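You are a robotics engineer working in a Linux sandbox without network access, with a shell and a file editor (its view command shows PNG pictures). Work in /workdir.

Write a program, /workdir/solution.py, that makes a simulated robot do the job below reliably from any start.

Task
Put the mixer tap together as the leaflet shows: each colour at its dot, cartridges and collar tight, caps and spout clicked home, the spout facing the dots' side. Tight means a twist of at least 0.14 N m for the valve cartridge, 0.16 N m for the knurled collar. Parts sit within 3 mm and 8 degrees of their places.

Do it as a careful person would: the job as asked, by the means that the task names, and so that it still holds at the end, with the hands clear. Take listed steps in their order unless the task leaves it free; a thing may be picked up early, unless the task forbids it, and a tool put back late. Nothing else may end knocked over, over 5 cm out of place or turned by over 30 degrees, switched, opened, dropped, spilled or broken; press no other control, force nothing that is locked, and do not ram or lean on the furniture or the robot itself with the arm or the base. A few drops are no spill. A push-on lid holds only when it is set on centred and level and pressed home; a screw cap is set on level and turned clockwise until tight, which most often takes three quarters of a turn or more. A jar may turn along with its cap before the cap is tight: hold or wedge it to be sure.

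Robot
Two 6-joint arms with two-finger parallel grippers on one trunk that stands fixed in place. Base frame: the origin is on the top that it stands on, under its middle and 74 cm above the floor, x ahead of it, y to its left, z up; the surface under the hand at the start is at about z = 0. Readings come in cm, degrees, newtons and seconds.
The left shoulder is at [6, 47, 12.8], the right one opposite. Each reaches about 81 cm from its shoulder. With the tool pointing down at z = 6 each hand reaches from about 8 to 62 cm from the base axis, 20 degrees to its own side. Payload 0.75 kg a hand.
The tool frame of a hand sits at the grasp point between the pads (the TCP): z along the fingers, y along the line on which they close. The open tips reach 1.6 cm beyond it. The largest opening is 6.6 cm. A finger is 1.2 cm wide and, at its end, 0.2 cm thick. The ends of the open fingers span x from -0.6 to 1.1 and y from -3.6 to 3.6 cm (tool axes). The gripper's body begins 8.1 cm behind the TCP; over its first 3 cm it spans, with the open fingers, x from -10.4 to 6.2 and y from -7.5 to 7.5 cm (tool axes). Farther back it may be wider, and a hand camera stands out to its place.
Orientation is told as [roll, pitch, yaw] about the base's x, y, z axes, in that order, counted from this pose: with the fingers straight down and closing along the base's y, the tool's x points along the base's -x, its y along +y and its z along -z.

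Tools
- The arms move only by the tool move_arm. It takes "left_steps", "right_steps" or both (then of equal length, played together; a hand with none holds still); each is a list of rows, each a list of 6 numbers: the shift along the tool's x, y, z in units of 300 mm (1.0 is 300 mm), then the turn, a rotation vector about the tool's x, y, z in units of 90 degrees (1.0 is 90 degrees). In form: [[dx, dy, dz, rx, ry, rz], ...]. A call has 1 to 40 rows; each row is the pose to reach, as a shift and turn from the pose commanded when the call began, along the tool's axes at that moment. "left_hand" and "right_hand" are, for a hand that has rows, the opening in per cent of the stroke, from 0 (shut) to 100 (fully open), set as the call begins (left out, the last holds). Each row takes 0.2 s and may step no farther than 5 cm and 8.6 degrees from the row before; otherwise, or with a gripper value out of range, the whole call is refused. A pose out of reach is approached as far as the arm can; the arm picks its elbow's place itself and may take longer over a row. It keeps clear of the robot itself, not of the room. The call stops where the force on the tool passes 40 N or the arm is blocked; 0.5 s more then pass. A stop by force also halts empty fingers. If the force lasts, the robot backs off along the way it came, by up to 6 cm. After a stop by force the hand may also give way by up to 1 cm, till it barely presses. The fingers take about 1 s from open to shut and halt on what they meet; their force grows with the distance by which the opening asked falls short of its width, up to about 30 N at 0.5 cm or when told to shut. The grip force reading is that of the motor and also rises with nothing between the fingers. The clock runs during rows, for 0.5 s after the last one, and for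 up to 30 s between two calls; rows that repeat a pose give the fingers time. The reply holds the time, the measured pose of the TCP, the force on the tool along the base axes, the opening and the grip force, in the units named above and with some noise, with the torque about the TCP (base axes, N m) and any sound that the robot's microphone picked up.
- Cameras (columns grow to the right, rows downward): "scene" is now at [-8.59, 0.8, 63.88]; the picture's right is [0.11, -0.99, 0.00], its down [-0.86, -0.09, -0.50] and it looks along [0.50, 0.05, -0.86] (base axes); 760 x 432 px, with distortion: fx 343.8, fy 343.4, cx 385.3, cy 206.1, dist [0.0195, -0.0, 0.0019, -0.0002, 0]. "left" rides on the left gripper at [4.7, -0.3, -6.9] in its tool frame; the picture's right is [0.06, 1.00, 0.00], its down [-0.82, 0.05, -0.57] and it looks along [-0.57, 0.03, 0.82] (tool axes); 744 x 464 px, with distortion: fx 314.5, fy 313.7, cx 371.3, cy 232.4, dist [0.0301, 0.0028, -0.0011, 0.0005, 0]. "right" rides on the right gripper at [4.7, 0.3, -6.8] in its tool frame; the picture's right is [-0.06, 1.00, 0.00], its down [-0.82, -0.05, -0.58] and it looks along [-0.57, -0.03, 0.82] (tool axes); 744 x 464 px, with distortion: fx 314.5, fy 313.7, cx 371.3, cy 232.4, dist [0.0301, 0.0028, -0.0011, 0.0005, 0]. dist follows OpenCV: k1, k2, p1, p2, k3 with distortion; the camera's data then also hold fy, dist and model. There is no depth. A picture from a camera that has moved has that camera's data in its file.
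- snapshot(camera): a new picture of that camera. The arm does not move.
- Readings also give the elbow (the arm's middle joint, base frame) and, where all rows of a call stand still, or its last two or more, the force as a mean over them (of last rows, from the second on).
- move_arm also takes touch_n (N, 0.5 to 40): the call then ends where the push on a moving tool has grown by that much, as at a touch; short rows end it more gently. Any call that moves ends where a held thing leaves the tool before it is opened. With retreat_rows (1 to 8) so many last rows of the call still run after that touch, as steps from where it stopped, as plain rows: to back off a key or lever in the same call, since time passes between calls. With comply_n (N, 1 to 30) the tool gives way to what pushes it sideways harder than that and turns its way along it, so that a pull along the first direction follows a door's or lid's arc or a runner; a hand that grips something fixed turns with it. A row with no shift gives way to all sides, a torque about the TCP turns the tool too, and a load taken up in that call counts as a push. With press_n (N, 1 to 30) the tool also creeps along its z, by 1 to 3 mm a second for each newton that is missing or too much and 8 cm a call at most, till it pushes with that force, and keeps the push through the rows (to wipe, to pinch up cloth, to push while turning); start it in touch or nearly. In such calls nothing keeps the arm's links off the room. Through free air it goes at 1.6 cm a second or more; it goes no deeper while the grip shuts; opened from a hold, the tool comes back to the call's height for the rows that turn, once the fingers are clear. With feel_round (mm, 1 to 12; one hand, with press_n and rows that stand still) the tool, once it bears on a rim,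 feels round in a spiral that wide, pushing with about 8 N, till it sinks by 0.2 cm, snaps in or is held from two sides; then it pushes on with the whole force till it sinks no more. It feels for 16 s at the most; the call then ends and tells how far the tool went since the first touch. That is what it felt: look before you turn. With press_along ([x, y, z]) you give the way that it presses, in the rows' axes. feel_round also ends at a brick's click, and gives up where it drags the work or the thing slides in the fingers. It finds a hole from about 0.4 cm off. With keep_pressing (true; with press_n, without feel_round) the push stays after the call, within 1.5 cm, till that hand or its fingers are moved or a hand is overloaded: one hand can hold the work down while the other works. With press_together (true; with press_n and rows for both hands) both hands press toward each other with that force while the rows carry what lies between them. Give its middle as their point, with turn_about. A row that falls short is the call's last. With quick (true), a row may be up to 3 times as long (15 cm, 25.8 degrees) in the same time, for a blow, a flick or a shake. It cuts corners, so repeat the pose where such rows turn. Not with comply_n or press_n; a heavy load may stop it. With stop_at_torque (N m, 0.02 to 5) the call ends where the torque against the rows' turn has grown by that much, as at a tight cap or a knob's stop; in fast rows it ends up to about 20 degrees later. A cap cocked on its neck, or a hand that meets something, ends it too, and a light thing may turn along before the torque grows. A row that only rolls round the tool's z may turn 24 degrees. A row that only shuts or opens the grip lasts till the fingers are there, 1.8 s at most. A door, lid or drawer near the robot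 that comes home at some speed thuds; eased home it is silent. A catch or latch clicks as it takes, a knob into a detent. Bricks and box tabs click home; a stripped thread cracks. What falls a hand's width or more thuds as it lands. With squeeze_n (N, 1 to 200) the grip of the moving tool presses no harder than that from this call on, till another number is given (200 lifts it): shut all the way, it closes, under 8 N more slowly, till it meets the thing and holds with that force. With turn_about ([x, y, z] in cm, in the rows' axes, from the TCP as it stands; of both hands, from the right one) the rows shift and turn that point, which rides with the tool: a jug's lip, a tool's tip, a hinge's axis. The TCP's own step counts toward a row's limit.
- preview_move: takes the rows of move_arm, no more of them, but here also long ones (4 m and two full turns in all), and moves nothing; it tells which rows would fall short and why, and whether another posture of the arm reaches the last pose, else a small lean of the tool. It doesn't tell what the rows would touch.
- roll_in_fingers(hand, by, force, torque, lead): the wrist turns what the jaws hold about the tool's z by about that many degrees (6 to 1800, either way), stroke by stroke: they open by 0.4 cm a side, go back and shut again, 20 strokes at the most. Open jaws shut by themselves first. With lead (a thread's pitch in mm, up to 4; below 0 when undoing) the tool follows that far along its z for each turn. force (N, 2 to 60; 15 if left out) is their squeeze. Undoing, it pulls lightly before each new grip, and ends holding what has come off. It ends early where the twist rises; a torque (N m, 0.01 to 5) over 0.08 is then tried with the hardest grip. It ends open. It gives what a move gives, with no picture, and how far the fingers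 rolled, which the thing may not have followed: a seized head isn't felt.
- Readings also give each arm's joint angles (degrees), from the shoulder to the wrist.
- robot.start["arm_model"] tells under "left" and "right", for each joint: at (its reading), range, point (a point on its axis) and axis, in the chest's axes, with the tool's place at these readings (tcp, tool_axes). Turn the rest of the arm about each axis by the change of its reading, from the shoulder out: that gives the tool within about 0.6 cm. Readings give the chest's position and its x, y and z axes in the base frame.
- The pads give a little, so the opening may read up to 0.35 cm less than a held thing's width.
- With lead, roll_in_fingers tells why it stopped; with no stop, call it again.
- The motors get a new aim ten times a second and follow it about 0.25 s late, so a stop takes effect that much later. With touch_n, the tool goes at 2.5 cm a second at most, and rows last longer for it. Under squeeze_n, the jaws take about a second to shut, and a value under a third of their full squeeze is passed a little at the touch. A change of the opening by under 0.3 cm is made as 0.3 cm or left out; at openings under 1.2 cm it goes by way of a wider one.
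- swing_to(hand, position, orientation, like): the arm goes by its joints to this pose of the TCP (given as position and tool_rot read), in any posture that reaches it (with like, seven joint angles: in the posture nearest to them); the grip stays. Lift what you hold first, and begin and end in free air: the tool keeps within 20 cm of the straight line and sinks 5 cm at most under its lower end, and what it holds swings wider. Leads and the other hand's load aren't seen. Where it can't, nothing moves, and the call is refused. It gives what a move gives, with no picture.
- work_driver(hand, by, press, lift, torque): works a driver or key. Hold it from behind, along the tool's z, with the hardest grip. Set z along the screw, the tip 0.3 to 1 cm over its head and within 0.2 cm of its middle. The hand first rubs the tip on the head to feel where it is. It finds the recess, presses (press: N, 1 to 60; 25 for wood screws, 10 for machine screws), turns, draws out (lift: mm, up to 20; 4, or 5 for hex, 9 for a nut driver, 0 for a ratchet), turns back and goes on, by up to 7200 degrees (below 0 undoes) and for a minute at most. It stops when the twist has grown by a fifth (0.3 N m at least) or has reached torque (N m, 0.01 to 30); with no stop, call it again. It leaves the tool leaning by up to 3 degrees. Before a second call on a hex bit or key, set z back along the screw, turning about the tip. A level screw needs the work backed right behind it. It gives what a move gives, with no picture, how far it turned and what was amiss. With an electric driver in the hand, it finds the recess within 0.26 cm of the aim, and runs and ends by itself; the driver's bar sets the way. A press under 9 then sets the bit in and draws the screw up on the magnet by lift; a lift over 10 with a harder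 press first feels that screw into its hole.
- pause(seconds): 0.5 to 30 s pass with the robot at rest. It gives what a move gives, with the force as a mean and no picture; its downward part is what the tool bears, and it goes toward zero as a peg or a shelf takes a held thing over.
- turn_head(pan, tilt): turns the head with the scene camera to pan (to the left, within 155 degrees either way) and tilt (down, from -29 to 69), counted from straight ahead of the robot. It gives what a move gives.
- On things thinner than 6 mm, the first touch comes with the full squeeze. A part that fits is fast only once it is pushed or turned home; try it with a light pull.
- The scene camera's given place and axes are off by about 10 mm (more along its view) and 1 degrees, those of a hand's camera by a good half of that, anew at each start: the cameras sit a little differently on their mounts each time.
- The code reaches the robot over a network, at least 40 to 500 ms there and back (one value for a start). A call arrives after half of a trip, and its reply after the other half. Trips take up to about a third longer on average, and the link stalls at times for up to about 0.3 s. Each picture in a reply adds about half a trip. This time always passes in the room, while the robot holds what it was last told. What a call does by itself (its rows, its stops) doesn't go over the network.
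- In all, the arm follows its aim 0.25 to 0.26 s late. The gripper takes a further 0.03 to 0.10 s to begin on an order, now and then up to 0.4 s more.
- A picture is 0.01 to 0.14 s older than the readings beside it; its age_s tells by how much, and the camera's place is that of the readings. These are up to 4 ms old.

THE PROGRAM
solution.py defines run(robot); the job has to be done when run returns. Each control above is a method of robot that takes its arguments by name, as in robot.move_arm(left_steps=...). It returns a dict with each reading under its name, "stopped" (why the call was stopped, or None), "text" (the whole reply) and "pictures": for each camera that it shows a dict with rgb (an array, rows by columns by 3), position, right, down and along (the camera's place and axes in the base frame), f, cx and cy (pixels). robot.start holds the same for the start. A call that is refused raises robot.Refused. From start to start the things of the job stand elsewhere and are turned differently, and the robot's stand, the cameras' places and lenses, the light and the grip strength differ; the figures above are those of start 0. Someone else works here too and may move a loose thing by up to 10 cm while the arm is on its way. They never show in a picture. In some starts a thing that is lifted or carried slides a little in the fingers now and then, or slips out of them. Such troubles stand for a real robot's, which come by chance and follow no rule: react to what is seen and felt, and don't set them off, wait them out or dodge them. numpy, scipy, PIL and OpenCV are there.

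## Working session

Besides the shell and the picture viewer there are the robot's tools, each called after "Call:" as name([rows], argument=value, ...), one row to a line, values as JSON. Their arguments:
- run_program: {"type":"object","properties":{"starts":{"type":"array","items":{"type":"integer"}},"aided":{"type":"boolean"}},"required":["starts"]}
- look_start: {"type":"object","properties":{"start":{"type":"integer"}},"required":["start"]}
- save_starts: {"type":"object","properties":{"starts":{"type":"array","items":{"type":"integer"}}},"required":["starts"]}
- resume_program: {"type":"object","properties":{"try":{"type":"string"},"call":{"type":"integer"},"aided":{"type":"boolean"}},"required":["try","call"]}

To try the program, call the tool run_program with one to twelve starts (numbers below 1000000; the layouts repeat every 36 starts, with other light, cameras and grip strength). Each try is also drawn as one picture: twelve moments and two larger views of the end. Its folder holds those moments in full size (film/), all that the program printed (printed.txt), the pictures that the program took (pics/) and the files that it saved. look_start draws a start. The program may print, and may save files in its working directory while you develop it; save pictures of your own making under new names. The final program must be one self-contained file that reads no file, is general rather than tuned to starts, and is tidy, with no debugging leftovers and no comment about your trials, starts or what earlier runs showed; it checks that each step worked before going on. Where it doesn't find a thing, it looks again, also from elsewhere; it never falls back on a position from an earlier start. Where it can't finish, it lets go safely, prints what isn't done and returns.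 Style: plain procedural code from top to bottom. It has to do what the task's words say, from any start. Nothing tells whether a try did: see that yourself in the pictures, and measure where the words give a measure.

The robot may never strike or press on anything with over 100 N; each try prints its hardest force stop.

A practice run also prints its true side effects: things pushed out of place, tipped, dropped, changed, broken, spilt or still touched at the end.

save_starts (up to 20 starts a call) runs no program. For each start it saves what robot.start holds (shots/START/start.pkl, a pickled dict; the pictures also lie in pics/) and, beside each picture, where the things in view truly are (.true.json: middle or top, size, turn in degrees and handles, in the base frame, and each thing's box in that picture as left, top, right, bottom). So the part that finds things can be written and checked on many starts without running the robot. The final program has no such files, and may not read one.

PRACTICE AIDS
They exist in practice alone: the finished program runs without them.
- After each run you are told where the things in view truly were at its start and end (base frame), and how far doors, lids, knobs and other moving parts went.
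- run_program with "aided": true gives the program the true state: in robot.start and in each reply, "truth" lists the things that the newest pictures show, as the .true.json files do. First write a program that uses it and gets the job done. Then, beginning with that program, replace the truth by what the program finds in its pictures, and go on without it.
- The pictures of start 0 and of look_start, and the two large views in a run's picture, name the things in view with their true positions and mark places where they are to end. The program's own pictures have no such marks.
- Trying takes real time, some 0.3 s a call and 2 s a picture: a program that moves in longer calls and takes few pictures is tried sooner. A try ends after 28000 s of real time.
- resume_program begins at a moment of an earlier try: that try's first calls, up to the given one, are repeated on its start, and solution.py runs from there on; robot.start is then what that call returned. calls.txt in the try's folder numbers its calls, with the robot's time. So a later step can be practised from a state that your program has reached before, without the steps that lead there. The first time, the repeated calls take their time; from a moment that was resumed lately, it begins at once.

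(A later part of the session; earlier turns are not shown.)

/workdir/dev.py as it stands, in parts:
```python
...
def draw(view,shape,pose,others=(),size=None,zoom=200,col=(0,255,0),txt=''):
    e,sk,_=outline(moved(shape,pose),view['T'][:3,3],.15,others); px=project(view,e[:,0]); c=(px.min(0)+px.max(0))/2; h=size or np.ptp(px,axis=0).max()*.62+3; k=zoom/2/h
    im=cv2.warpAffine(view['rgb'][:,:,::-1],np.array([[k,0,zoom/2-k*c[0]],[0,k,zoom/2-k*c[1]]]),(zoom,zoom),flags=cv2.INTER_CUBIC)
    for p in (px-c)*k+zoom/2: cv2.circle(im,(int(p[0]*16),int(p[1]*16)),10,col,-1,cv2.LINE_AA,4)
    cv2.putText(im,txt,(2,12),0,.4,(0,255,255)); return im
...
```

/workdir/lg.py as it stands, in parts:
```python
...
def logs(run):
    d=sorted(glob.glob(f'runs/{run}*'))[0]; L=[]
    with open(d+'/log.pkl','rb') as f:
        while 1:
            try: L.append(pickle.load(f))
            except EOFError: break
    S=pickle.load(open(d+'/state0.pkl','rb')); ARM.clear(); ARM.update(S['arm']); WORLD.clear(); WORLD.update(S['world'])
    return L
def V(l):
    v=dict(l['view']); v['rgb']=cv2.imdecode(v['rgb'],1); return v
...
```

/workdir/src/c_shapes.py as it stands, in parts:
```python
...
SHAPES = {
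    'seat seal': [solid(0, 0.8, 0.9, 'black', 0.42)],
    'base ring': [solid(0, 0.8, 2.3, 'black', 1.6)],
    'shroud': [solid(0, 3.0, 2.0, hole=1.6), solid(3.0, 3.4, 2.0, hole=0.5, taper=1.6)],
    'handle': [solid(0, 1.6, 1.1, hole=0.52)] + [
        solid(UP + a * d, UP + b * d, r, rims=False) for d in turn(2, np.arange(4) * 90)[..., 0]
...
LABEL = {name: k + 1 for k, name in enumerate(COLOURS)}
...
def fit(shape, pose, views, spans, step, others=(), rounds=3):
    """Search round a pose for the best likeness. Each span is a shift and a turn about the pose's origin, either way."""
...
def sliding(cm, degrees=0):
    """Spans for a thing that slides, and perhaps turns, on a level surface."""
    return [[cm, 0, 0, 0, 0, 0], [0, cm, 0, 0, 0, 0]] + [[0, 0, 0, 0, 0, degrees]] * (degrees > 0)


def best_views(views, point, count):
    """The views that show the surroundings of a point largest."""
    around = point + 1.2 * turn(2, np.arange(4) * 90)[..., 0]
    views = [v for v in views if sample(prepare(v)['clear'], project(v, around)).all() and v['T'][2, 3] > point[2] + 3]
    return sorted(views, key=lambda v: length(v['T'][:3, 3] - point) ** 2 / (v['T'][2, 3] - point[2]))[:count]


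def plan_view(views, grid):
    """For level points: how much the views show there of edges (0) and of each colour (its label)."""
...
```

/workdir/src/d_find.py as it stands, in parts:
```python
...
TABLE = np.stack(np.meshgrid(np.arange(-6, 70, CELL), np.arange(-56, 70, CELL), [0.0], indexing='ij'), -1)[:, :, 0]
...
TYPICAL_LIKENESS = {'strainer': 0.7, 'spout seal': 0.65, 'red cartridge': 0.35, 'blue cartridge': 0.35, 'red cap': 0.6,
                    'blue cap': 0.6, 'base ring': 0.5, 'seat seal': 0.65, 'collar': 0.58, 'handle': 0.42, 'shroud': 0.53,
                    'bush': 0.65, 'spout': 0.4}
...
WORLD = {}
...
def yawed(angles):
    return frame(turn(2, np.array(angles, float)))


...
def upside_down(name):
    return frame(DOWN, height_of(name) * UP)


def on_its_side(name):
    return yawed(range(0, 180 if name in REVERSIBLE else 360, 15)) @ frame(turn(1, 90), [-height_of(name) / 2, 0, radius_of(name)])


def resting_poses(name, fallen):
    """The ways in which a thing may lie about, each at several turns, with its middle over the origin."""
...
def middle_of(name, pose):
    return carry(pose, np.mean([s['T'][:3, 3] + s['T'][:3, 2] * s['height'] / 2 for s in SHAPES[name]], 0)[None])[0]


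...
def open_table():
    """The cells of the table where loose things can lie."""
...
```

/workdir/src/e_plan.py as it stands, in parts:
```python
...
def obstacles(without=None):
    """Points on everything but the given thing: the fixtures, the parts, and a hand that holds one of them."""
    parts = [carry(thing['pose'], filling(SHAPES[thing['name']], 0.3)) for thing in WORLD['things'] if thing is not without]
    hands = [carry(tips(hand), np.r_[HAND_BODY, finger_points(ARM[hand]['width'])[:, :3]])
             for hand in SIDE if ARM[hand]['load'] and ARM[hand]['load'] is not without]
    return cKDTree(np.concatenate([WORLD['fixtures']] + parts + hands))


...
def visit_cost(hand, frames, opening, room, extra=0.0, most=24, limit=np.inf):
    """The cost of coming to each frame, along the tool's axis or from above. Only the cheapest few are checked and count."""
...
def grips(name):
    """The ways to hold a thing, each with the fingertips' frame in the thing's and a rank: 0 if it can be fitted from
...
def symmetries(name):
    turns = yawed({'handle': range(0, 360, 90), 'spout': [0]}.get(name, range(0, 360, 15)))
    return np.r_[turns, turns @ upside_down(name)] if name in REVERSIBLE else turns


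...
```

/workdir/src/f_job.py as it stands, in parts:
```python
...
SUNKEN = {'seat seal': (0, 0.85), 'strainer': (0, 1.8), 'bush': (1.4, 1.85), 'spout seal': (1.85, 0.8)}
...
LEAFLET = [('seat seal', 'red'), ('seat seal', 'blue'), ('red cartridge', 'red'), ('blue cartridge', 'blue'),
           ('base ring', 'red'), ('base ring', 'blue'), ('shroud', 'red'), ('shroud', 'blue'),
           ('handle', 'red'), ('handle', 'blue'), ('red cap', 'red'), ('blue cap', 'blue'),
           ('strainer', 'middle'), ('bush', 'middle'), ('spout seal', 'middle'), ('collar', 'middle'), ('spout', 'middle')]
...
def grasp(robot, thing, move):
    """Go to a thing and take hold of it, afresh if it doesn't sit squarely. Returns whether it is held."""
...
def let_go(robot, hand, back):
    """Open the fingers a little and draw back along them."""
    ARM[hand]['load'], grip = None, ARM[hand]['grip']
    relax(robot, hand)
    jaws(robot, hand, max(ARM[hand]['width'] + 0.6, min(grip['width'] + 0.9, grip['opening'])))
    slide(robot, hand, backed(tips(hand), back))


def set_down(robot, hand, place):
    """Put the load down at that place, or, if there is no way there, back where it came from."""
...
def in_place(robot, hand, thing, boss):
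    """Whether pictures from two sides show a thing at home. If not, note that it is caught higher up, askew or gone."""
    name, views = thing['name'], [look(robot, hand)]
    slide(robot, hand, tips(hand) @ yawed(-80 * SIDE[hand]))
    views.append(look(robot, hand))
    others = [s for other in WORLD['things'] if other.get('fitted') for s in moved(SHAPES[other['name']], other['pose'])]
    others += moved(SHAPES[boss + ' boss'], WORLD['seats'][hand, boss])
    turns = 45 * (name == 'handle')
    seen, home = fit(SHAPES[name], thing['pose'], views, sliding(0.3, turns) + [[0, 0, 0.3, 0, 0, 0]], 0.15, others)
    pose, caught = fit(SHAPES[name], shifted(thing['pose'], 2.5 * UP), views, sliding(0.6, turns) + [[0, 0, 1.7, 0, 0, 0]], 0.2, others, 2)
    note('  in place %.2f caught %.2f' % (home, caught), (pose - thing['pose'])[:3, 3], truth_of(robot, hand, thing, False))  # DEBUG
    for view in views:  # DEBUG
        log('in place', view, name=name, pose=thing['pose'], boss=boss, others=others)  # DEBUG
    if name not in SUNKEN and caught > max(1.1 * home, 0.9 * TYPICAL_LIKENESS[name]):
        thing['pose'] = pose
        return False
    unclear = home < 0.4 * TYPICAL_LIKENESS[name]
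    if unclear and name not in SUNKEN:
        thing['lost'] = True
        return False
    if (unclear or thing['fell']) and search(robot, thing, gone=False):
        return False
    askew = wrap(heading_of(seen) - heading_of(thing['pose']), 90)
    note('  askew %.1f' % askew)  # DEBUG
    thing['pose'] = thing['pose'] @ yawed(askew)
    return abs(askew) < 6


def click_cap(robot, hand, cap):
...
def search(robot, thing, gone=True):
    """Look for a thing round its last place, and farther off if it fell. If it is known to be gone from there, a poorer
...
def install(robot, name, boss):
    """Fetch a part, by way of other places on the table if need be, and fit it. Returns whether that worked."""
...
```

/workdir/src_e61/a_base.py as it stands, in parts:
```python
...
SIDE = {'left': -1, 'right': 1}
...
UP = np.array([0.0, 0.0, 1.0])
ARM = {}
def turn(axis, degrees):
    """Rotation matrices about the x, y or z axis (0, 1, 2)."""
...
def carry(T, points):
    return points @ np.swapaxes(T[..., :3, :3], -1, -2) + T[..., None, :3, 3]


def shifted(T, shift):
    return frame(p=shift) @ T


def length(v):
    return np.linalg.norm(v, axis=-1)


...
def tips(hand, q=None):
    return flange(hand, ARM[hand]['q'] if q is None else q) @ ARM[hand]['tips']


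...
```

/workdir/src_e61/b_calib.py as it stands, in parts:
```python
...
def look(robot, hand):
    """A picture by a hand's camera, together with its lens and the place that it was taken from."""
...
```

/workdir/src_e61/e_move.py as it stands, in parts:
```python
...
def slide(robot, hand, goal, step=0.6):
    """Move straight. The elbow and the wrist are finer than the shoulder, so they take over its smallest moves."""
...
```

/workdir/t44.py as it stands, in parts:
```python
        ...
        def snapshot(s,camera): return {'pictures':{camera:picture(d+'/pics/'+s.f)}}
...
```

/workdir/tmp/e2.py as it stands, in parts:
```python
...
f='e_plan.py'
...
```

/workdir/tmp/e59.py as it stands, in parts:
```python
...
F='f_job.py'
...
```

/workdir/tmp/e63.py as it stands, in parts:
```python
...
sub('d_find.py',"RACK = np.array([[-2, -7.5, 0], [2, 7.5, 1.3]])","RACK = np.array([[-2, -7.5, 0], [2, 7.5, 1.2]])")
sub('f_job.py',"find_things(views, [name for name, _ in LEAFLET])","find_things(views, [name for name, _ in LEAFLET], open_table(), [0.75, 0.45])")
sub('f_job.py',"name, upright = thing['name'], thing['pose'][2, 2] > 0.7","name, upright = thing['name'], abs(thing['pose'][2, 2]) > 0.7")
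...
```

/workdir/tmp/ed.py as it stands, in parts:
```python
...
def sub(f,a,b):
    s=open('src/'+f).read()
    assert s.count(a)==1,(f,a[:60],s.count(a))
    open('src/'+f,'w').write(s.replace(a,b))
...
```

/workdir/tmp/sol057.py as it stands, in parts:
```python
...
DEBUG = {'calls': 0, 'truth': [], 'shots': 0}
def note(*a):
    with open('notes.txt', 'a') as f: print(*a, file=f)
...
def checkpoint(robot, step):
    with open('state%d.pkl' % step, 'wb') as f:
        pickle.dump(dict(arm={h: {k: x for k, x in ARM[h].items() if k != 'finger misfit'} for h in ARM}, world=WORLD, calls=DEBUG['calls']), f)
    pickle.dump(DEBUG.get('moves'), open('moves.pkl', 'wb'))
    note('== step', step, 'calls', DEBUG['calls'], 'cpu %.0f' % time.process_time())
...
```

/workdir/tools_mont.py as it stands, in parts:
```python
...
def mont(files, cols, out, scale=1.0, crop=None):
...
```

```bash
cd /workdir && cat > tmp/e64.py <<'EOF'
from ed import *
sub('f_job.py',"""    if name not in SUNKEN and caught > max(1.1 * home, 0.9 * TYPICAL_LIKENESS[name]):
        thing['pose'] = pose
        return False
    unclear = home < 0.4 * TYPICAL_LIKENESS[name]
    if unclear and name not in SUNKEN:
        thing['lost'] = True
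        return False
    if (unclear or thing['fell']) and search(robot, thing, gone=False):
        return False
""","""    unclear = home < 0.4 * TYPICAL_LIKENESS[name]
    if (unclear or thing['fell']) and search(robot, thing, gone=False):
        return False
    if name in SUNKEN:
        return True
    if caught > max(1.1 * home, (0.6 if unclear or thing['fell'] else 0.9) * TYPICAL_LIKENESS[name]):
        thing['pose'] = pose
        return False
    if unclear:
        thing['lost'] = True
        return False
""")
EOF
PYTHONPATH=tmp python3 tmp/e64.py
cat > t63.py <<'EOF'
from lg import *
for d in sorted(glob.glob('runs/061*')+glob.glob('runs/062*')):
    L=[l for l in logs(d[5:]) if l['tag']=='in place' and l['name'] in('shroud','base ring')]; out=[]
    for a,b in zip(L[::2],L[1::2]):
        views=[V(a),V(b)]; seat=WORLD['seats'][views[0]['hand'],a['boss']]
        ring=carry(seat,(0.9*turn(2,np.arange(0,360,20))[...,0]+8.2*UP)[None])
        out.append('%s%.2f'%(a['name'][0],plan_view(views,ring)[...,LABEL[a['boss']]].mean()))
    print(d[5:],' '.join(out))
EOF
python3 t63.py
cat > exp/topple.py <<'EOF'

class Done(Exception): pass
def work(robot, first):
    rng = np.random.default_rng(int(abs(WORLD['tap'][0, 3]) * 1e4))
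    real_plan = plan
    def stop_plan(thing, boss):
        move = real_plan(thing, boss)
        if move and move['place'] is None and not thing.get('sought'): raise Done
        if move and move['place'] is None: raise Done
        return move
    def truth(thing):
        robot.snapshot(camera='scene'); T = list(DEBUG['truth']); key = thing['name'].split()[-1]
        for hand in SIDE: look(robot, hand); T += DEBUG['truth']
        T = [t for t in T if t['name'].split()[-1] == key and ('seat' in t['name']) == ('seat' in thing['name'])]
        t = min(T, key=lambda t: length((middle_of(thing['name'], thing['pose']) - t['centre'])[:2])) if T else None
        return (t['centre'], t['tilt']) if t else None
    def put(thing, rests):
        name, room, options = thing['name'], obstacles(thing), []
        spots = TABLE[::8, ::8][open_table()[::8, ::8]]
        spots = spots[(room.query(spots + UP)[0] > 4) & (spots[:, 0] > 12) & (spots[:, 0] < 45) & (np.abs(spots[:, 1]) < 30)]
        G = [g for g in grips(name) if g['rank'] == 1]
        for _ in range(400):
            hand, grip = list(SIDE)[rng.integers(2)], G[rng.integers(len(G))]
            places = shifted(yawed(rng.uniform(0, 360)) @ rests, spots[rng.integers(len(spots))])
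            c2 = visit_cost(hand, places @ grip['T'], grip['opening'], room)
            if c2.min() > 5: continue
            c = visit_cost(hand, thing['pose'] @ symmetries(name) @ grip['T'], grip['opening'], room)
            if c.min() > 5: continue
            move = {'hand': hand, 'grip': grip, 'turn': symmetries(name)[c.argmin()]}
            if not grasp(robot, thing, move):
                let_go(robot, hand, 3); return False
            slide(robot, hand, shifted(tips(hand), 3 * UP)); set_down(robot, hand, places[c2.argmin()]); return True
        return False
    for step, (name, boss) in enumerate(LEAFLET):
        if step not in (0, 10, 11, 12, 13, 14, 15) or step in (0, 12, 14) and rng.random() < 0.4: continue
        thing = max([t for t in WORLD['things'] if t['name'] == name], key=lambda thing: (np.linalg.inv(WORLD['tap']) @ thing['pose'])[1, 3] * WORLD['bosses'][boss])
        ok = put(thing, on_its_side(name)[0] @ yawed([0, 180]))
        if ok and step in (11, 15): ok = put(thing, upside_down(name) @ yawed([0, 180])) or step == 11
        note('TOPPLED', name, ok, truth(thing))
        if not ok: continue
        thing['lost'] = True; globals()['plan'] = stop_plan
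        try: install(robot, name, boss); note('RESULT', name, 'GAVE UP', truth(thing))
        except Done: note('RESULT', name, 'ready', thing['pose'][:3, 3], truth(thing))
        globals()['plan'] = real_plan
        checkpoint(robot, step + 1)
EOF
sh build.sh exp/topple.py
```

```text
061_start127 b0.84 b0.86 s0.00 s0.00
061_start128 b0.73 b0.83 s0.00 s0.00
061_start129 b0.84 b0.92 s0.00 s0.00
061_start136 b0.87 b0.87 s0.00 s0.00
061_start137 b0.84 b0.84 s0.00 s0.00
061_start138 b0.78 b0.84 s0.00 s0.00
061_start139 
061_start144 b0.78 b0.84 s0.00 s0.00
061_start145 b0.78 b0.84 s0.00 s0.00
061_start146 b0.86 b0.86 s0.00 s0.00
061_start147 b0.84 b0.86 s0.00 s0.00
061_start149 b0.89 b0.81 s0.00 s0.00
062_start10 b0.84 b0.84 s0.00 s0.00
062_start11 b0.86 b0.84 s0.00
062_start12 b0.78 b0.84 s0.00 s0.00
062_start13 b0.81 b0.81 s0.86
062_start14 b0.81 b0.84 s0.81
062_start16 b0.84 b0.00 s0.03 s0.00
062_start17 b0.73 b0.41 s0.00 s0.00
062_start6 b0.84 b0.89 s0.00
062_start8 b0.81 b0.86 b0.86 s0.00 s0.00
062_start9 b0.00 b0.86 s0.00 s0.00
```

Call:
run_program(starts=[10,11,12,13], aided=true)

```text
start 10: the program ran to its end; ended at 911 s after 438 calls; force stops 0; side effects: none; picture: runs/063_start10/film.png
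truly, at the start (base frame, cm): seat seal middle [44.0, 4.6, 0.4], turned -106.0 degrees; base ring middle [25.4, 16.5, 0.4], turned 70.0 degrees; valve shroud middle [10.2, 9.0, 1.7], turned 98.0 degrees; cross handle middle [22.8, 34.8, 0.8], turned 157.0 degrees; seat seal middle [17.1, -11.9, 0.4], turned -167.0 degrees; base ring middle [21.9, -5.9, 0.4], turned -67.0 degrees; valve shroud middle [37.5, -14.5, 1.7], turned -76.0 degrees; cross handle middle [33.5, -24.7, 0.8], turned -93.0 degrees; flow strainer middle [48.5, 2.4, 0.4], turned 149.0 degrees; spout bush middle [21.5, -16.9, 0.7], turned -99.0 degrees; spout seal middle [31.2, 50.8, 0.4], turned 162.0 degrees; valve cartridge middle [48.7, 27.8, 1.4], turned -110.0 degrees; index cap middle [15.7, -18.6, 0.6], turned 78.0 degrees; valve cartridge middle [48.2, 42.1, 1.4], turned -58.0 degrees; index cap middle [19.7, 24.2, 0.6], turned -169.0 degrees; knurled collar middle [38.7, 39.9, 0.9], turned 106.0 degrees
truly, at the end (base frame, cm): seat seal middle [44.0, 4.6, 0.4], turned -106.0 degrees; base ring middle [25.4, 16.5, 0.4], turned 70.0 degrees; valve shroud middle [10.2, 9.0, 1.7], turned 98.0 degrees; cross handle middle [22.8, 34.8, 0.8], turned 157.0 degrees; seat seal middle [17.1, -11.9, 0.4], turned -167.0 degrees; base ring middle [21.9, -5.9, 0.4], turned -67.0 degrees; valve shroud middle [37.5, -14.5, 1.7], turned -76.0 degrees; cross handle middle [33.5, -24.7, 0.8], turned -93.0 degrees; flow strainer middle [32.9, 25.4, 0.4], turned 22.0 degrees; spout bush middle [18.4, 18.2, 0.7], turned -126.0 degrees; spout seal middle [37.3, 30.4, 0.4], turned 135.0 degrees; valve cartridge middle [48.7, 27.8, 1.4], turned -110.0 degrees; index cap middle [15.7, -18.6, 0.6], turned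 78.0 degrees; valve cartridge middle [48.2, 42.1, 1.4], turned -58.0 degrees; index cap middle [25.4, -0.6, 0.9], turned 110.0 degrees; knurled collar middle [45.0, 16.1, 2.2], turned 149.0 degrees

start 11: the program ran to its end; ended at 959 s after 471 calls; force stops 0; side effects: none; picture: runs/063_start11/film.png
truly, at the start (base frame, cm): seat seal middle [18.0, 13.8, 0.4], turned 168.0 degrees; base ring middle [20.4, 45.8, 0.4], turned -176.0 degrees; valve shroud middle [49.3, 15.9, 1.7], turned 160.0 degrees; cross handle middle [10.9, 26.6, 0.8], turned -100.0 degrees; seat seal middle [38.8, -16.4, 0.4], turned -142.0 degrees; base ring middle [24.7, -9.2, 0.4], turned -149.0 degrees; valve shroud middle [17.2, -10.5, 1.7], turned 113.0 degrees; cross handle middle [37.0, -34.7, 0.8], turned -7.0 degrees; flow strainer middle [18.9, -3.0, 0.4], turned -92.0 degrees; spout bush middle [32.6, -24.5, 0.7], turned -134.0 degrees; spout seal middle [37.9, 34.1, 0.4], turned 150.0 degrees; valve cartridge middle [41.0, 13.8, 1.4], turned -119.0 degrees; index cap middle [24.4, -19.8, 0.6], turned -109.0 degrees; valve cartridge middle [50.7, 23.0, 1.4], turned -95.0 degrees; index cap middle [28.0, 20.6, 0.6], turned 144.0 degrees; knurled collar middle [36.5, 28.1, 0.9], turned -1.0 degrees
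truly, at the end (base frame, cm): seat seal middle [23.0, 19.0, 0.4], turned -179.0 degrees; base ring middle [20.4, 45.8, 0.4], turned -176.0 degrees; valve shroud middle [49.3, 15.9, 1.7], turned 160.0 degrees; cross handle middle [10.9, 26.6, 0.8], turned -100.0 degrees; seat seal middle [38.8, -16.4, 0.4], turned -142.0 degrees; base ring middle [24.7, -9.2, 0.4], turned -149.0 degrees; valve shroud middle [17.2, -10.5, 1.7], turned 113.0 degrees; cross handle middle [37.0, -34.7, 0.8], turned -7.0 degrees; flow strainer middle [18.9, -3.0, 0.4], turned -92.0 degrees; spout bush middle [20.5, 20.7, 0.7], turned 29.0 degrees; spout seal middle [37.9, 34.1, 0.4], turned 150.0 degrees; valve cartridge middle [41.0, 13.8, 1.4], turned -119.0 degrees; index cap middle [16.1, 8.7, 0.9], turned -62.0 degrees; valve cartridge middle [50.7, 23.0, 1.4], turned -95.0 degrees; index cap middle [44.5, -10.2, 0.6], turned -162.0 degrees; knurled collar middle [23.3, 25.0, 2.1], turned -72.0 degrees

start 12: the program ran to its end; ended at 1053 s after 559 calls; force stops 1, the hardest at 44 N; side effects: none; picture: runs/063_start12/film.png
truly, at the start (base frame, cm): seat seal middle [14.0, 9.3, 0.4], turned -15.0 degrees; base ring middle [-2.7, 30.6, 0.4], turned 141.0 degrees; valve shroud middle [8.0, 7.4, 1.7], turned -11.0 degrees; cross handle middle [25.0, 35.5, 0.8], turned 15.0 degrees; seat seal middle [37.6, -11.6, 0.4], turned 120.0 degrees; base ring middle [21.3, -20.4, 0.4], turned -83.0 degrees; valve shroud middle [33.3, -33.6, 1.7], turned -3.0 degrees; cross handle middle [11.5, -22.9, 0.8], turned 72.0 degrees; flow strainer middle [0.2, 20.4, 0.4], turned -159.0 degrees; spout bush middle [11.0, -12.8, 0.7], turned 118.0 degrees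; spout seal middle [39.5, -3.2, 0.4], turned -156.0 degrees; valve cartridge middle [39.7, 8.0, 1.4], turned 135.0 degrees; index cap middle [27.9, -27.0, 0.6], turned -5.0 degrees; valve cartridge middle [48.9, 33.0, 1.4], turned -32.0 degrees; index cap middle [18.0, 10.2, 0.6], turned -14.0 degrees; knurled collar middle [29.4, 26.0, 0.9], turned -78.0 degrees
truly, at the end (base frame, cm): seat seal middle [18.3, 30.1, 0.4], turned -117.0 degrees; base ring middle [-2.7, 30.6, 0.4], turned 141.0 degrees; valve shroud middle [8.0, 7.4, 1.7], turned -11.0 degrees; cross handle middle [25.0, 35.5, 0.8], turned 15.0 degrees; seat seal middle [37.6, -11.6, 0.4], turned 120.0 degrees; base ring middle [21.3, -20.4, 0.4], turned -83.0 degrees; valve shroud middle [33.3, -33.6, 1.7], turned -3.0 degrees; cross handle middle [11.5, -22.9, 0.8], turned 72.0 degrees; flow strainer middle [0.2, 20.4, 0.4], turned -159.0 degrees; spout bush middle [17.4, -13.7, 0.7], turned 119.0 degrees; spout seal middle [35.2, 39.7, 0.4], turned 135.0 degrees; valve cartridge middle [39.7, 8.0, 1.4], turned 135.0 degrees; index cap middle [15.8, 15.5, 0.9], turned 18.0 degrees; index cap middle [20.5, -3.5, 0.9], turned 107.0 degrees; knurled collar middle [23.2, 25.3, 2.2], turned 58.0 degrees; tap spout middle [40.0, -28.4, 7.7], turned 0.0 degrees

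start 13: the program ran to its end; ended at 679 s after 350 calls; force stops 0; side effects: none; picture: runs/063_start13/film.png
truly, at the start (base frame, cm): seat seal middle [25.9, 16.7, 0.4], turned 111.0 degrees; base ring middle [29.4, 40.7, 0.4], turned -95.0 degrees; valve shroud middle [37.6, 45.6, 1.7], turned -164.0 degrees; cross handle middle [33.2, 15.8, 0.8], turned -90.0 degrees; seat seal middle [14.0, -18.9, 0.4], turned 41.0 degrees; base ring middle [24.0, -13.5, 0.4], turned 64.0 degrees; valve shroud middle [45.6, -39.7, 1.7], turned -127.0 degrees; cross handle middle [21.5, -29.8, 0.8], turned -15.0 degrees; flow strainer middle [45.6, -0.1, 0.4], turned -88.0 degrees; spout bush middle [22.0, -20.1, 0.7], turned 53.0 degrees; spout seal middle [8.9, 1.4, 0.4], turned 139.0 degrees; valve cartridge middle [43.2, 11.9, 1.4], turned 44.0 degrees; index cap middle [39.7, -34.3, 0.6], turned 50.0 degrees; valve cartridge middle [49.0, 29.7, 1.4], turned -113.0 degrees; index cap middle [14.8, 4.4, 0.6], turned 178.0 degrees; knurled collar middle [37.7, 26.3, 0.9], turned 31.0 degrees
truly, at the end (base frame, cm): seat seal middle [25.9, 16.7, 0.4], turned 111.0 degrees; base ring middle [29.4, 40.7, 0.4], turned -95.0 degrees; valve shroud middle [37.6, 45.6, 1.7], turned -164.0 degrees; cross handle middle [33.2, 15.8, 0.8], turned -90.0 degrees; seat seal middle [14.0, -18.9, 0.4], turned 41.0 degrees; base ring middle [24.0, -13.5, 0.4], turned 64.0 degrees; valve shroud middle [45.6, -39.7, 1.7], turned -127.0 degrees; cross handle middle [21.5, -29.8, 0.8], turned -15.0 degrees; flow strainer middle [45.6, -0.1, 0.4], turned -88.0 degrees; spout bush middle [28.0, -25.0, 0.7], turned 136.0 degrees; spout seal middle [8.9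, 1.4, 0.4], turned 139.0 degrees; valve cartridge middle [43.2, 11.9, 1.4], turned 44.0 degrees; index cap middle [18.5, 18.1, 0.6], turned -105.0 degrees; index cap middle [23.2, -39.4, 0.6], turned -77.0 degrees; knurled collar middle [16.1, 13.2, 2.2], turned -120.0 degrees; tap spout middle [45.0, -28.5, 7.7], turned 0.0 degrees
```

```bash
cd /workdir && for s in 10 11 12 13; do echo "#### $s"; grep -v "route\|^seat \(left\|right\)\|felt\|  at \|square\|in hand\|survey\|== step" runs/063_start$s/notes.txt | cut -c1-130 | awk '/TOPPLED/{p=1} p{print} /RESULT/{p=0}' | grep -v "  locate\|ranged" ; done
```

```text
#### 10
TOPPLED red cap False ([15.7, -18.6, 0.6], 0)
  shut 1.67 [-0.    0.03 -0.01] elbow 127
TOPPLED blue cap True ([25.5, 25.1, 0.9], 90)
  found again [ 0.54 -0.88 -0.9 ] up 1.0 0.84 6
blue cap blue left [25.16 24.84] cost 4.6 head -45 pitch 0 w 1.8 ('relay', array([25.2, -0.8,  0. ]))
  shut 1.75 [-0.12 -0.04 -0.01] elbow 128
RESULT blue cap ready [25.2 -0.8  0. ] ([25.4, -0.6, 0.9], 90)
TOPPLED strainer True ([44.7, -10.0, 1.3], 90)
  found again [-0.07  0.2   0.  ] up 0.0 0.80 6
strainer middle left [ 44.34 -10.6 ] cost 10.1 head -87 pitch -50 w 2.5 ('relay', array([32.4, 25.6,  0. ]))
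  shut 2.39 [-0.2  -0.07 -0.05] elbow 57
RESULT strainer ready [32.4 25.6  0. ] ([32.9, 25.4, 0.4], 0)
TOPPLED bush True ([16.0, -0.9, 1.3], 90)
  found again [ 0.77 -1.37  0.  ] up 0.0 0.74 6
bush middle right [16.01 -1.57] cost 7.2 head -58 pitch 40 w 2.5 ('relay', array([18. , 18.4,  0. ]))
  shut 2.43 [ 0.07 -0.06  0.14] elbow 114
RESULT bush ready [18.  18.4  0. ] ([18.4, 18.2, 0.7], 0)
TOPPLED spout seal True ([25.4, 27.8, 1.2], 90)
  found again [-0.03 -1.26  0.  ] up 0.0 0.69 6
spout seal middle left [25.18 27.14] cost 7.8 head -90 pitch 40 w 2.5 ('relay', array([37.2, 30.4,  0. ]))
  shut 1.44 [-0.01 -0.02 -0.14] elbow 110
RESULT spout seal ready [37.2 30.4  0. ] ([37.3, 30.4, 0.4], 0)
TOPPLED collar False ([45.0, 16.1, 2.2], 90)
#### 11
TOPPLED seat seal False ([23.0, 19.0, 0.4], 0)
  shut 1.65 [-0.14 -0.58  0.01] elbow 48
TOPPLED red cap True ([16.1, 8.7, 0.9], 90)
  found again [ 0.74 -0.1  -0.9 ] up 1.0 0.82 6
RESULT red cap ready [15.82  8.42  0.  ] ([16.1, 8.7, 0.9], 90)
TOPPLED blue cap True ([13.8, 1.4, 0.9], 90)
  found again [0.98 0.79 0.  ] up 0.0 0.72 6
blue cap blue left [13.86  1.88] cost 15.3 head -114 pitch -25 w 1.8 ('relay', array([46.8,  7. ,  0.9]))
  lies otherwise [-0.51 -1.13  0.  ] 0.47
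  FAILED [14.5   3.13  5.2 ] 
blue cap blue left [13.34  0.75] cost 11.1 head 59 pitch 40 w 1.8 ('relay', array([ 44.4, -10.4,   0. ]))
  shut 1.65 [-0.09  0.05  0.07] elbow 116
RESULT blue cap ready [ 44.4 -10.4   0. ] ([44.5, -10.2, 0.6], 0)
TOPPLED bush True ([25.3, -22.3, 1.2], 90)
  found again [ 0.53 -1.31  0.  ] up 0.0 0.67 6
bush middle right [ 25.51 -23.05] cost 6.9 head -71 pitch 40 w 2.5 ('relay', array([20.4, 20.8,  0. ]))
  shut 2.38 [-0.03 -0.13  0.08] elbow 139
RESULT bush ready [20.4 20.8  0. ] ([20.5, 20.7, 0.7], 0)
TOPPLED collar False ([23.3, 25.0, 2.1], 90)
#### 12
TOPPLED seat seal True ([13.5, 20.7, 0.9], 90)
  found again [ 0.06 -0.08  0.  ] up 0.0 0.57 14
seat seal red left [13.04 20.39] cost 7.1 head -122 pitch -50 w 1.8 ('relay', array([18. , 30.4,  0. ]))
  shut 1.68 [0.06 0.03 0.01] elbow 147
RESULT seat seal ready [18.  30.4  0. ] ([18.3, 30.1, 0.4], 0)
TOPPLED red cap True ([15.8, 15.5, 0.9], 90)
  found again [ 0.  -0.8 -0.9] up 1.0 0.63 6
RESULT red cap ready [15.41 15.76  0.  ] ([15.8, 15.5, 0.9], 90)
TOPPLED blue cap True ([23.1, 20.4, 0.9], 90)
  found again [ 0.5  -0.46 -0.9 ] up 1.0 0.74 6
blue cap blue left [22.78 20.63] cost 6.1 head -90 pitch -30 w 1.8 ('relay', array([42., -8.,  0.]))
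  FAILED [22.85 21.11  2.36] 
  found again [-0.05  0.4   0.  ] up 1.0 0.73 6
blue cap blue left [22.79 20.62] cost 6.1 head -90 pitch -30 w 1.8 ('relay', array([42., -8.,  0.]))
STOP left ['stopped in row 4 (left hand): the force on the tool passed its limit at 44 N (the readings are from after the stop); t
  FAILED [23.12 19.3   0.27] 
blue cap blue left [22.87 20.17] cost 8.0 head -135 pitch -30 w 1.8 ('relay', array([42., -8.,  0.]))
  FAILED [22.13 19.7   0.26] 
blue cap blue left [22.59 20.29] cost 10.1 head -45 pitch 10 w 1.8 ('relay', array([20.4, -3.2,  0. ]))
  shut 1.77 [0.05 0.06 0.04] elbow 117
RESULT blue cap ready [20.4 -3.2  0. ] ([20.5, -3.5, 0.9], 90)
TOPPLED bush True ([10.8, -12.8, 0.7], 0)
  found again [-0.03 -0.04  0.  ] up 1.0 1.21 6
bush middle right [ 10.68 -12.62] cost 4.8 head -15 pitch 20 w 2.5 ('relay', array([ 18., -32.,   0.]))
  FAILED [ 11.35 -12.85   2.78] 
  found again [ 6.6  -1.03  0.  ] up 1.0 1.25 6
RESULT bush ready [ 17.36 -13.56   0.  ] ([17.4, -13.7, 0.7], 0)
TOPPLED spout seal True ([20.8, 22.8, 1.2], 90)
  found again [ 0.98 -0.23  0.  ] up 0.0 0.76 6
spout seal middle left [20.99 23.04] cost 9.0 head 172 pitch -50 w 2.5 ('relay', array([34.8, 40. ,  0. ]))
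  shut 1.62 [ 0.13 -0.02 -0.  ] elbow 109
RESULT spout seal ready [34.8 40.   0. ] ([35.2, 39.7, 0.4], 0)
TOPPLED collar False ([23.2, 25.3, 2.2], 90)
#### 13
TOPPLED red cap True ([23.1, 5.9, 0.9], 90)
  found again [-0.19 -0.87  0.3 ] up -1.0 0.83 6
red cap red left [22.54  6.12] cost 19.2 head 90 pitch 40 w 1.8 ('relay', array([39.9 , 33.32,  0.9 ]))
  lies otherwise [-0.18  0.47 -0.3 ] 0.56
  FAILED [22.25  9.33  4.11] 
red cap red right [22.36  6.6 ] cost 9.7 head -82 pitch 40 w 1.8 ('relay', array([18. , 18.4,  0. ]))
  shut 1.67 [-0.01  0.2  -0.03] elbow 99
RESULT red cap ready [18.  18.4  0. ] ([18.5, 18.1, 0.6], 0)
TOPPLED blue cap True ([13.8, -3.7, 0.9], 90)
  found again [-0.   -0.37  0.  ] up 0.0 0.67 6
blue cap blue right [12.74 -3.18] cost 7.2 head 142 pitch -50 w 1.8 ('relay', array([ 22.8, -39.2,   0. ]))
  shut 1.67 [-0.05 -0.1  -0.06] elbow 111
RESULT blue cap ready [ 22.8 -39.2   0. ] ([23.2, -39.4, 0.6], 0)
TOPPLED bush True ([13.7, -8.4, 1.3], 90)
  found again [ 1.34 -0.81  0.  ] up 0.0 0.80 6
bush middle right [13.89 -8.54] cost 9.2 head 157 pitch -50 w 2.5 ('relay', array([ 27.6, -24.8,   0. ]))
  shut 2.36 [0.   0.05 0.06] elbow 110
RESULT bush ready [ 27.6 -24.8   0. ] ([28.0, -25.0, 0.7], 0)
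TOPPLED collar False ([16.1, 13.2, 2.2], 90)
```

```bash
cd /workdir && grep -h -B12 "TOPPLED collar" runs/063_start1[01]/notes.txt | cut -c1-120 | grep -v route | tail -22; cat > t64.py <<'EOF'
from lg import *
ims=[]; D=[]
for d in sorted(glob.glob('runs/063*')):
    for l in logs(d[5:]):
        if l['tag']!='locate' or 'cap' not in l['name']: continue
        T=[t for t in l['truth'] if 'cap' in t['name'] and length((middle_of(l['name'],l['pose'])-t['centre'])[:2])<2.5]
        if not T: continue
        t=T[0]; v=V(l); name=l['name']; p=middle_of(name,l['pose'])*[1,1,0]; F=[]
        for rests in resting_poses(name,True):
            pose=max((fit(SHAPES[name],shifted(r,p),[v],sliding(1.5),.2,rounds=1) for r in rests),key=lambda f:f[1])[0]
            F.append(fit(SHAPES[name],pose,[v],sliding(.3,8*(len(rests)>1)),.12))
        print(d[9:],name,t['tilt'],['%.2f'%f[1] for f in F])
        D.append((l,dict(ARM),t))
        if t['tilt']==90: ims+=[draw(v,SHAPES[name],F[1][0],size=50,zoom=200,txt='%.2f %.2f %.2f'%tuple(f[1] for f in F))]
mont(ims[:24],8,'tmp/m.png',1)
EOF
python3 t64.py | sort -k4,4 | awk '{printf "%s %s %s %s %s | ", $4,$5,$6,$7,""} NR%4==0{print ""}'
```

```text
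  in hand [0. 0. 0.] 0.99 w 1.44 [37.3, 30.4, 3.1] tilt 2 yaw 135.0
RESULT spout seal ready [37.2 30.4  0. ] ([37.3, 30.4, 0.4], 0)
== step 15 calls 410 cpu 117
  locate [-0.02  0.03  0.  ] 0.51
  locate [0.24 0.3  0.  ] 0.38
  at [0.05 0.08 0.07]
  shut 4.33 [0.04 0.05 0.06] elbow 135
  square -0.06 0.70
  in hand [0. 0. 0.] 0.89 w 4.33 [44.7, 16.1, 5.0] tilt 90 yaw 149.0
TOPPLED collar False ([45.0, 16.1, 2.2], 90)
--
  in hand [0.  0.  0.1] 0.88 w 2.38 [20.4, 20.5, 3.0] tilt 0 yaw 30.0
RESULT bush ready [20.4 20.8  0. ] ([20.5, 20.7, 0.7], 0)
== step 14 calls 441 cpu 195
  locate [-0.05 -0.06  0.  ] 0.53
  locate [-0.02  0.03  0.  ] 0.48
  at [ 0.07  0.01 -0.11]
  shut 4.31 [ 0.1  -0.01 -0.11] elbow 110
  square 0.11 0.70
  in hand [0. 0. 0.] 0.60 w 4.31 [23.1, 25.8, 4.9] tilt 90 yaw -73.0
TOPPLED collar False ([23.3, 25.0, 2.1], 90)
0 ['0.38', '0.20', '0.28']  | 0 ['0.44', '0.26', '0.24']  | 0 ['0.34', '0.23', '0.16']  | 0 ['0.45', '0.31', '0.22']  | 
0 ['0.48', '0.19', '0.38']  | 0 ['0.56', '0.20', '0.39']  | 0 ['0.53', '0.26', '0.31']  | 0 ['0.55', '0.18', '0.31']  | 
0 ['0.52', '0.25', '0.36']  | 0 ['0.53', '0.07', '0.36']  | 0 ['0.70', '0.32', '0.46']  | 0 ['0.73', '0.39', '0.52']  | 
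0 ['0.58', '0.27', '0.24']  | 0 ['0.61', '0.40', '0.34']  | 90 ['0.39', '0.47', '0.30']  | 90 ['0.43', '0.50', '0.38']  | 
90 ['0.32', '0.38', '0.22']  | 90 ['0.37', '0.36', '0.26']  | 90 ['0.38', '0.46', '0.24']  | 90 ['0.17', '0.25', '0.18']  | 
90 ['0.20', '0.23', '0.19']  | 90 ['0.20', '0.25', '0.19']  | 90 ['0.20', '0.35', '0.19']  | 90 ['0.24', '0.30', '0.16']  | 
90 ['0.26', '0.24', '0.17']  | 90 ['0.34', '0.41', '0.26']  | 90 ['0.37', '0.40', '0.24']  | 90 ['0.28', '0.69', '0.23']  | 
90 ['0.33', '0.70', '0.33']  | 90 ['0.39', '0.46', '0.28']  | 90 ['0.42', '0.56', '0.36']  | 90 ['0.48', '0.60', '0.38']  | 
```

View /workdir/tmp/m.png

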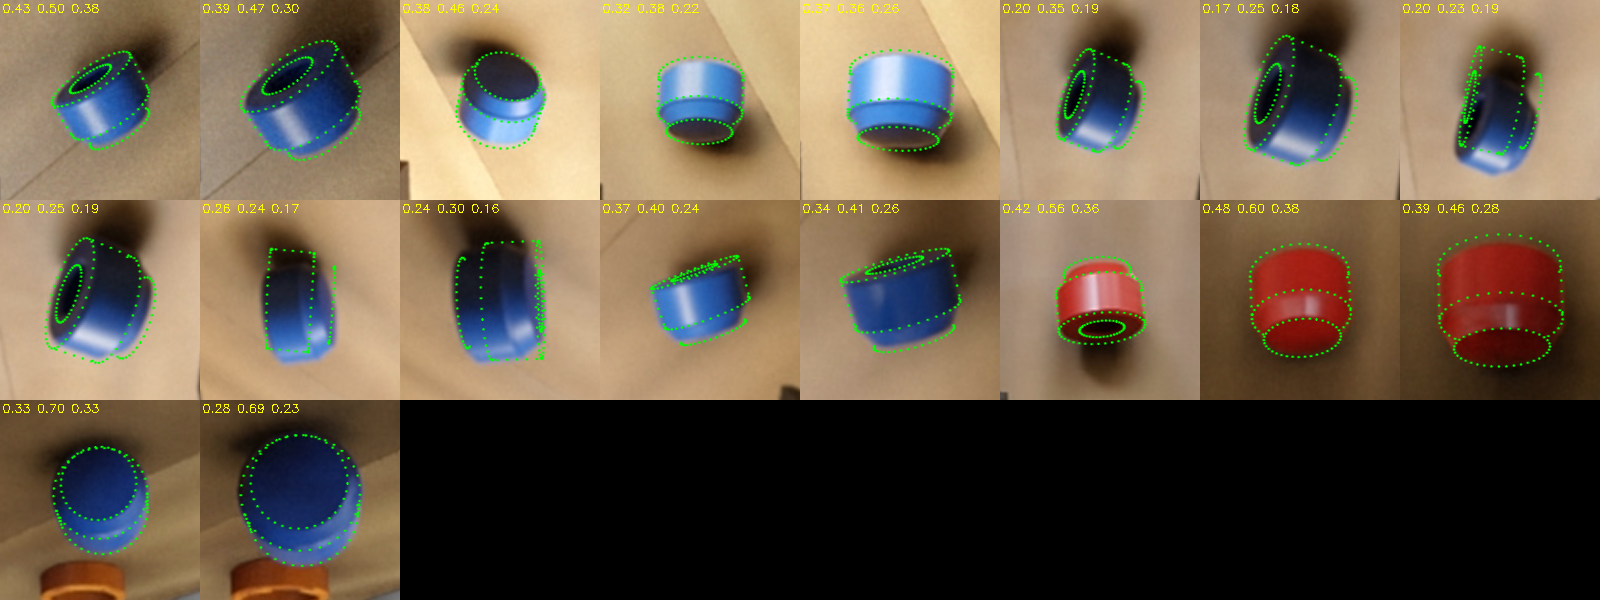

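```bash
cd /workdir && cat > t65.py <<'EOF'
from lg import *
out=[]
for d in sorted(glob.glob('runs/063*')+glob.glob('runs/062_start1[0-6]')):
    L=[l for l in logs(d[5:]) if l['tag']=='search' and l['name'].split()[-1] in('cap','seal','bush','strainer','collar')]; G=[]
    for l in L:
        if G and l['calls']-G[-1][-1]['calls']<14 and l['name']==G[-1][-1]['name']: G[-1].append(l)
        else: G.append([l])
    for g in G:
        name=g[0]['name']; key=name.split()[-1]; views=[V(l) for l in g[:6]]
        T=[t for l in g[:6] for t in l['truth'] if t['name'].split()[-1]==key and ('seat' in t['name'])==('seat' in name) and t['centre'][2]<2.3 and t['tilt'] in(0,90,180)]
        if not T: continue
        t=min(T,key=lambda t:length((g[0]['pose'][:3,3]-t['centre'])[:2])); p=np.array(t['centre'])*[1,1,0]; near=best_views(views,p,4); F=[]
        if len(near)<2: continue
        for rests in resting_poses(name,True):
            pose=max((fit(SHAPES[name],shifted(r,p),near,sliding(1.5),.2,rounds=1) for r in rests),key=lambda f:f[1])[0]
            F.append(fit(SHAPES[name],pose,near,sliding(.3,6*(len(rests)>1)),.12)[1]/TYPICAL_LIKENESS[name])
        if max(F)>.4: out.append((key if key!='seal' else name,t['tilt']==90,F[1]/max(F[:1]+F[2:]),F[1],max(F[:1]+F[2:])))
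for k in sorted({o[:2] for o in out}): print(k,' '.join('%.2f(%.2f)'%(o[2],o[3] if k[1] else o[4]) for o in sorted(out) if o[:2]==k))
EOF
python3 t65.py
```

```text
('bush', False) 0.36(1.12) 0.43(1.17) 0.52(1.22)
('bush', True) 1.70(0.67) 2.18(0.80) 2.28(0.87) 2.52(0.62) 2.63(0.71)
('cap', False) 0.43(1.14) 0.43(1.38) 0.43(0.71) 0.49(0.92) 0.51(0.92) 0.53(1.08) 0.60(1.04) 0.62(1.11) 0.75(1.11)
('cap', True) 0.63(0.60) 0.69(0.58) 0.76(0.62) 0.80(0.59) 0.90(0.75) 0.93(0.52) 1.07(0.66) 1.16(0.66) 1.24(0.72) 1.38(0.81)
('collar', False) 0.30(1.05) 0.37(1.22) 0.42(0.95) 0.58(0.94)
('seat seal', False) 0.21(1.18) 0.33(1.11) 0.34(1.04) 0.35(1.19) 0.43(1.05) 0.52(0.88) 0.54(1.10) 0.56(0.79) 0.60(1.07) 0.61(0.99) 0.62(0.83)
('seat seal', True) 1.58(0.57) 2.03(0.72)
('spout seal', False) 0.22(1.26) 0.37(1.03) 0.38(0.54) 0.77(0.88)
('spout seal', True) 3.77(0.64) 4.24(0.72) 5.95(0.67)
('strainer', False) 0.26(1.13) 0.33(0.95) 0.40(0.93) 0.50(0.99)
('strainer', True) 1.56(0.74) 2.29(0.80) 2.92(0.88)
```

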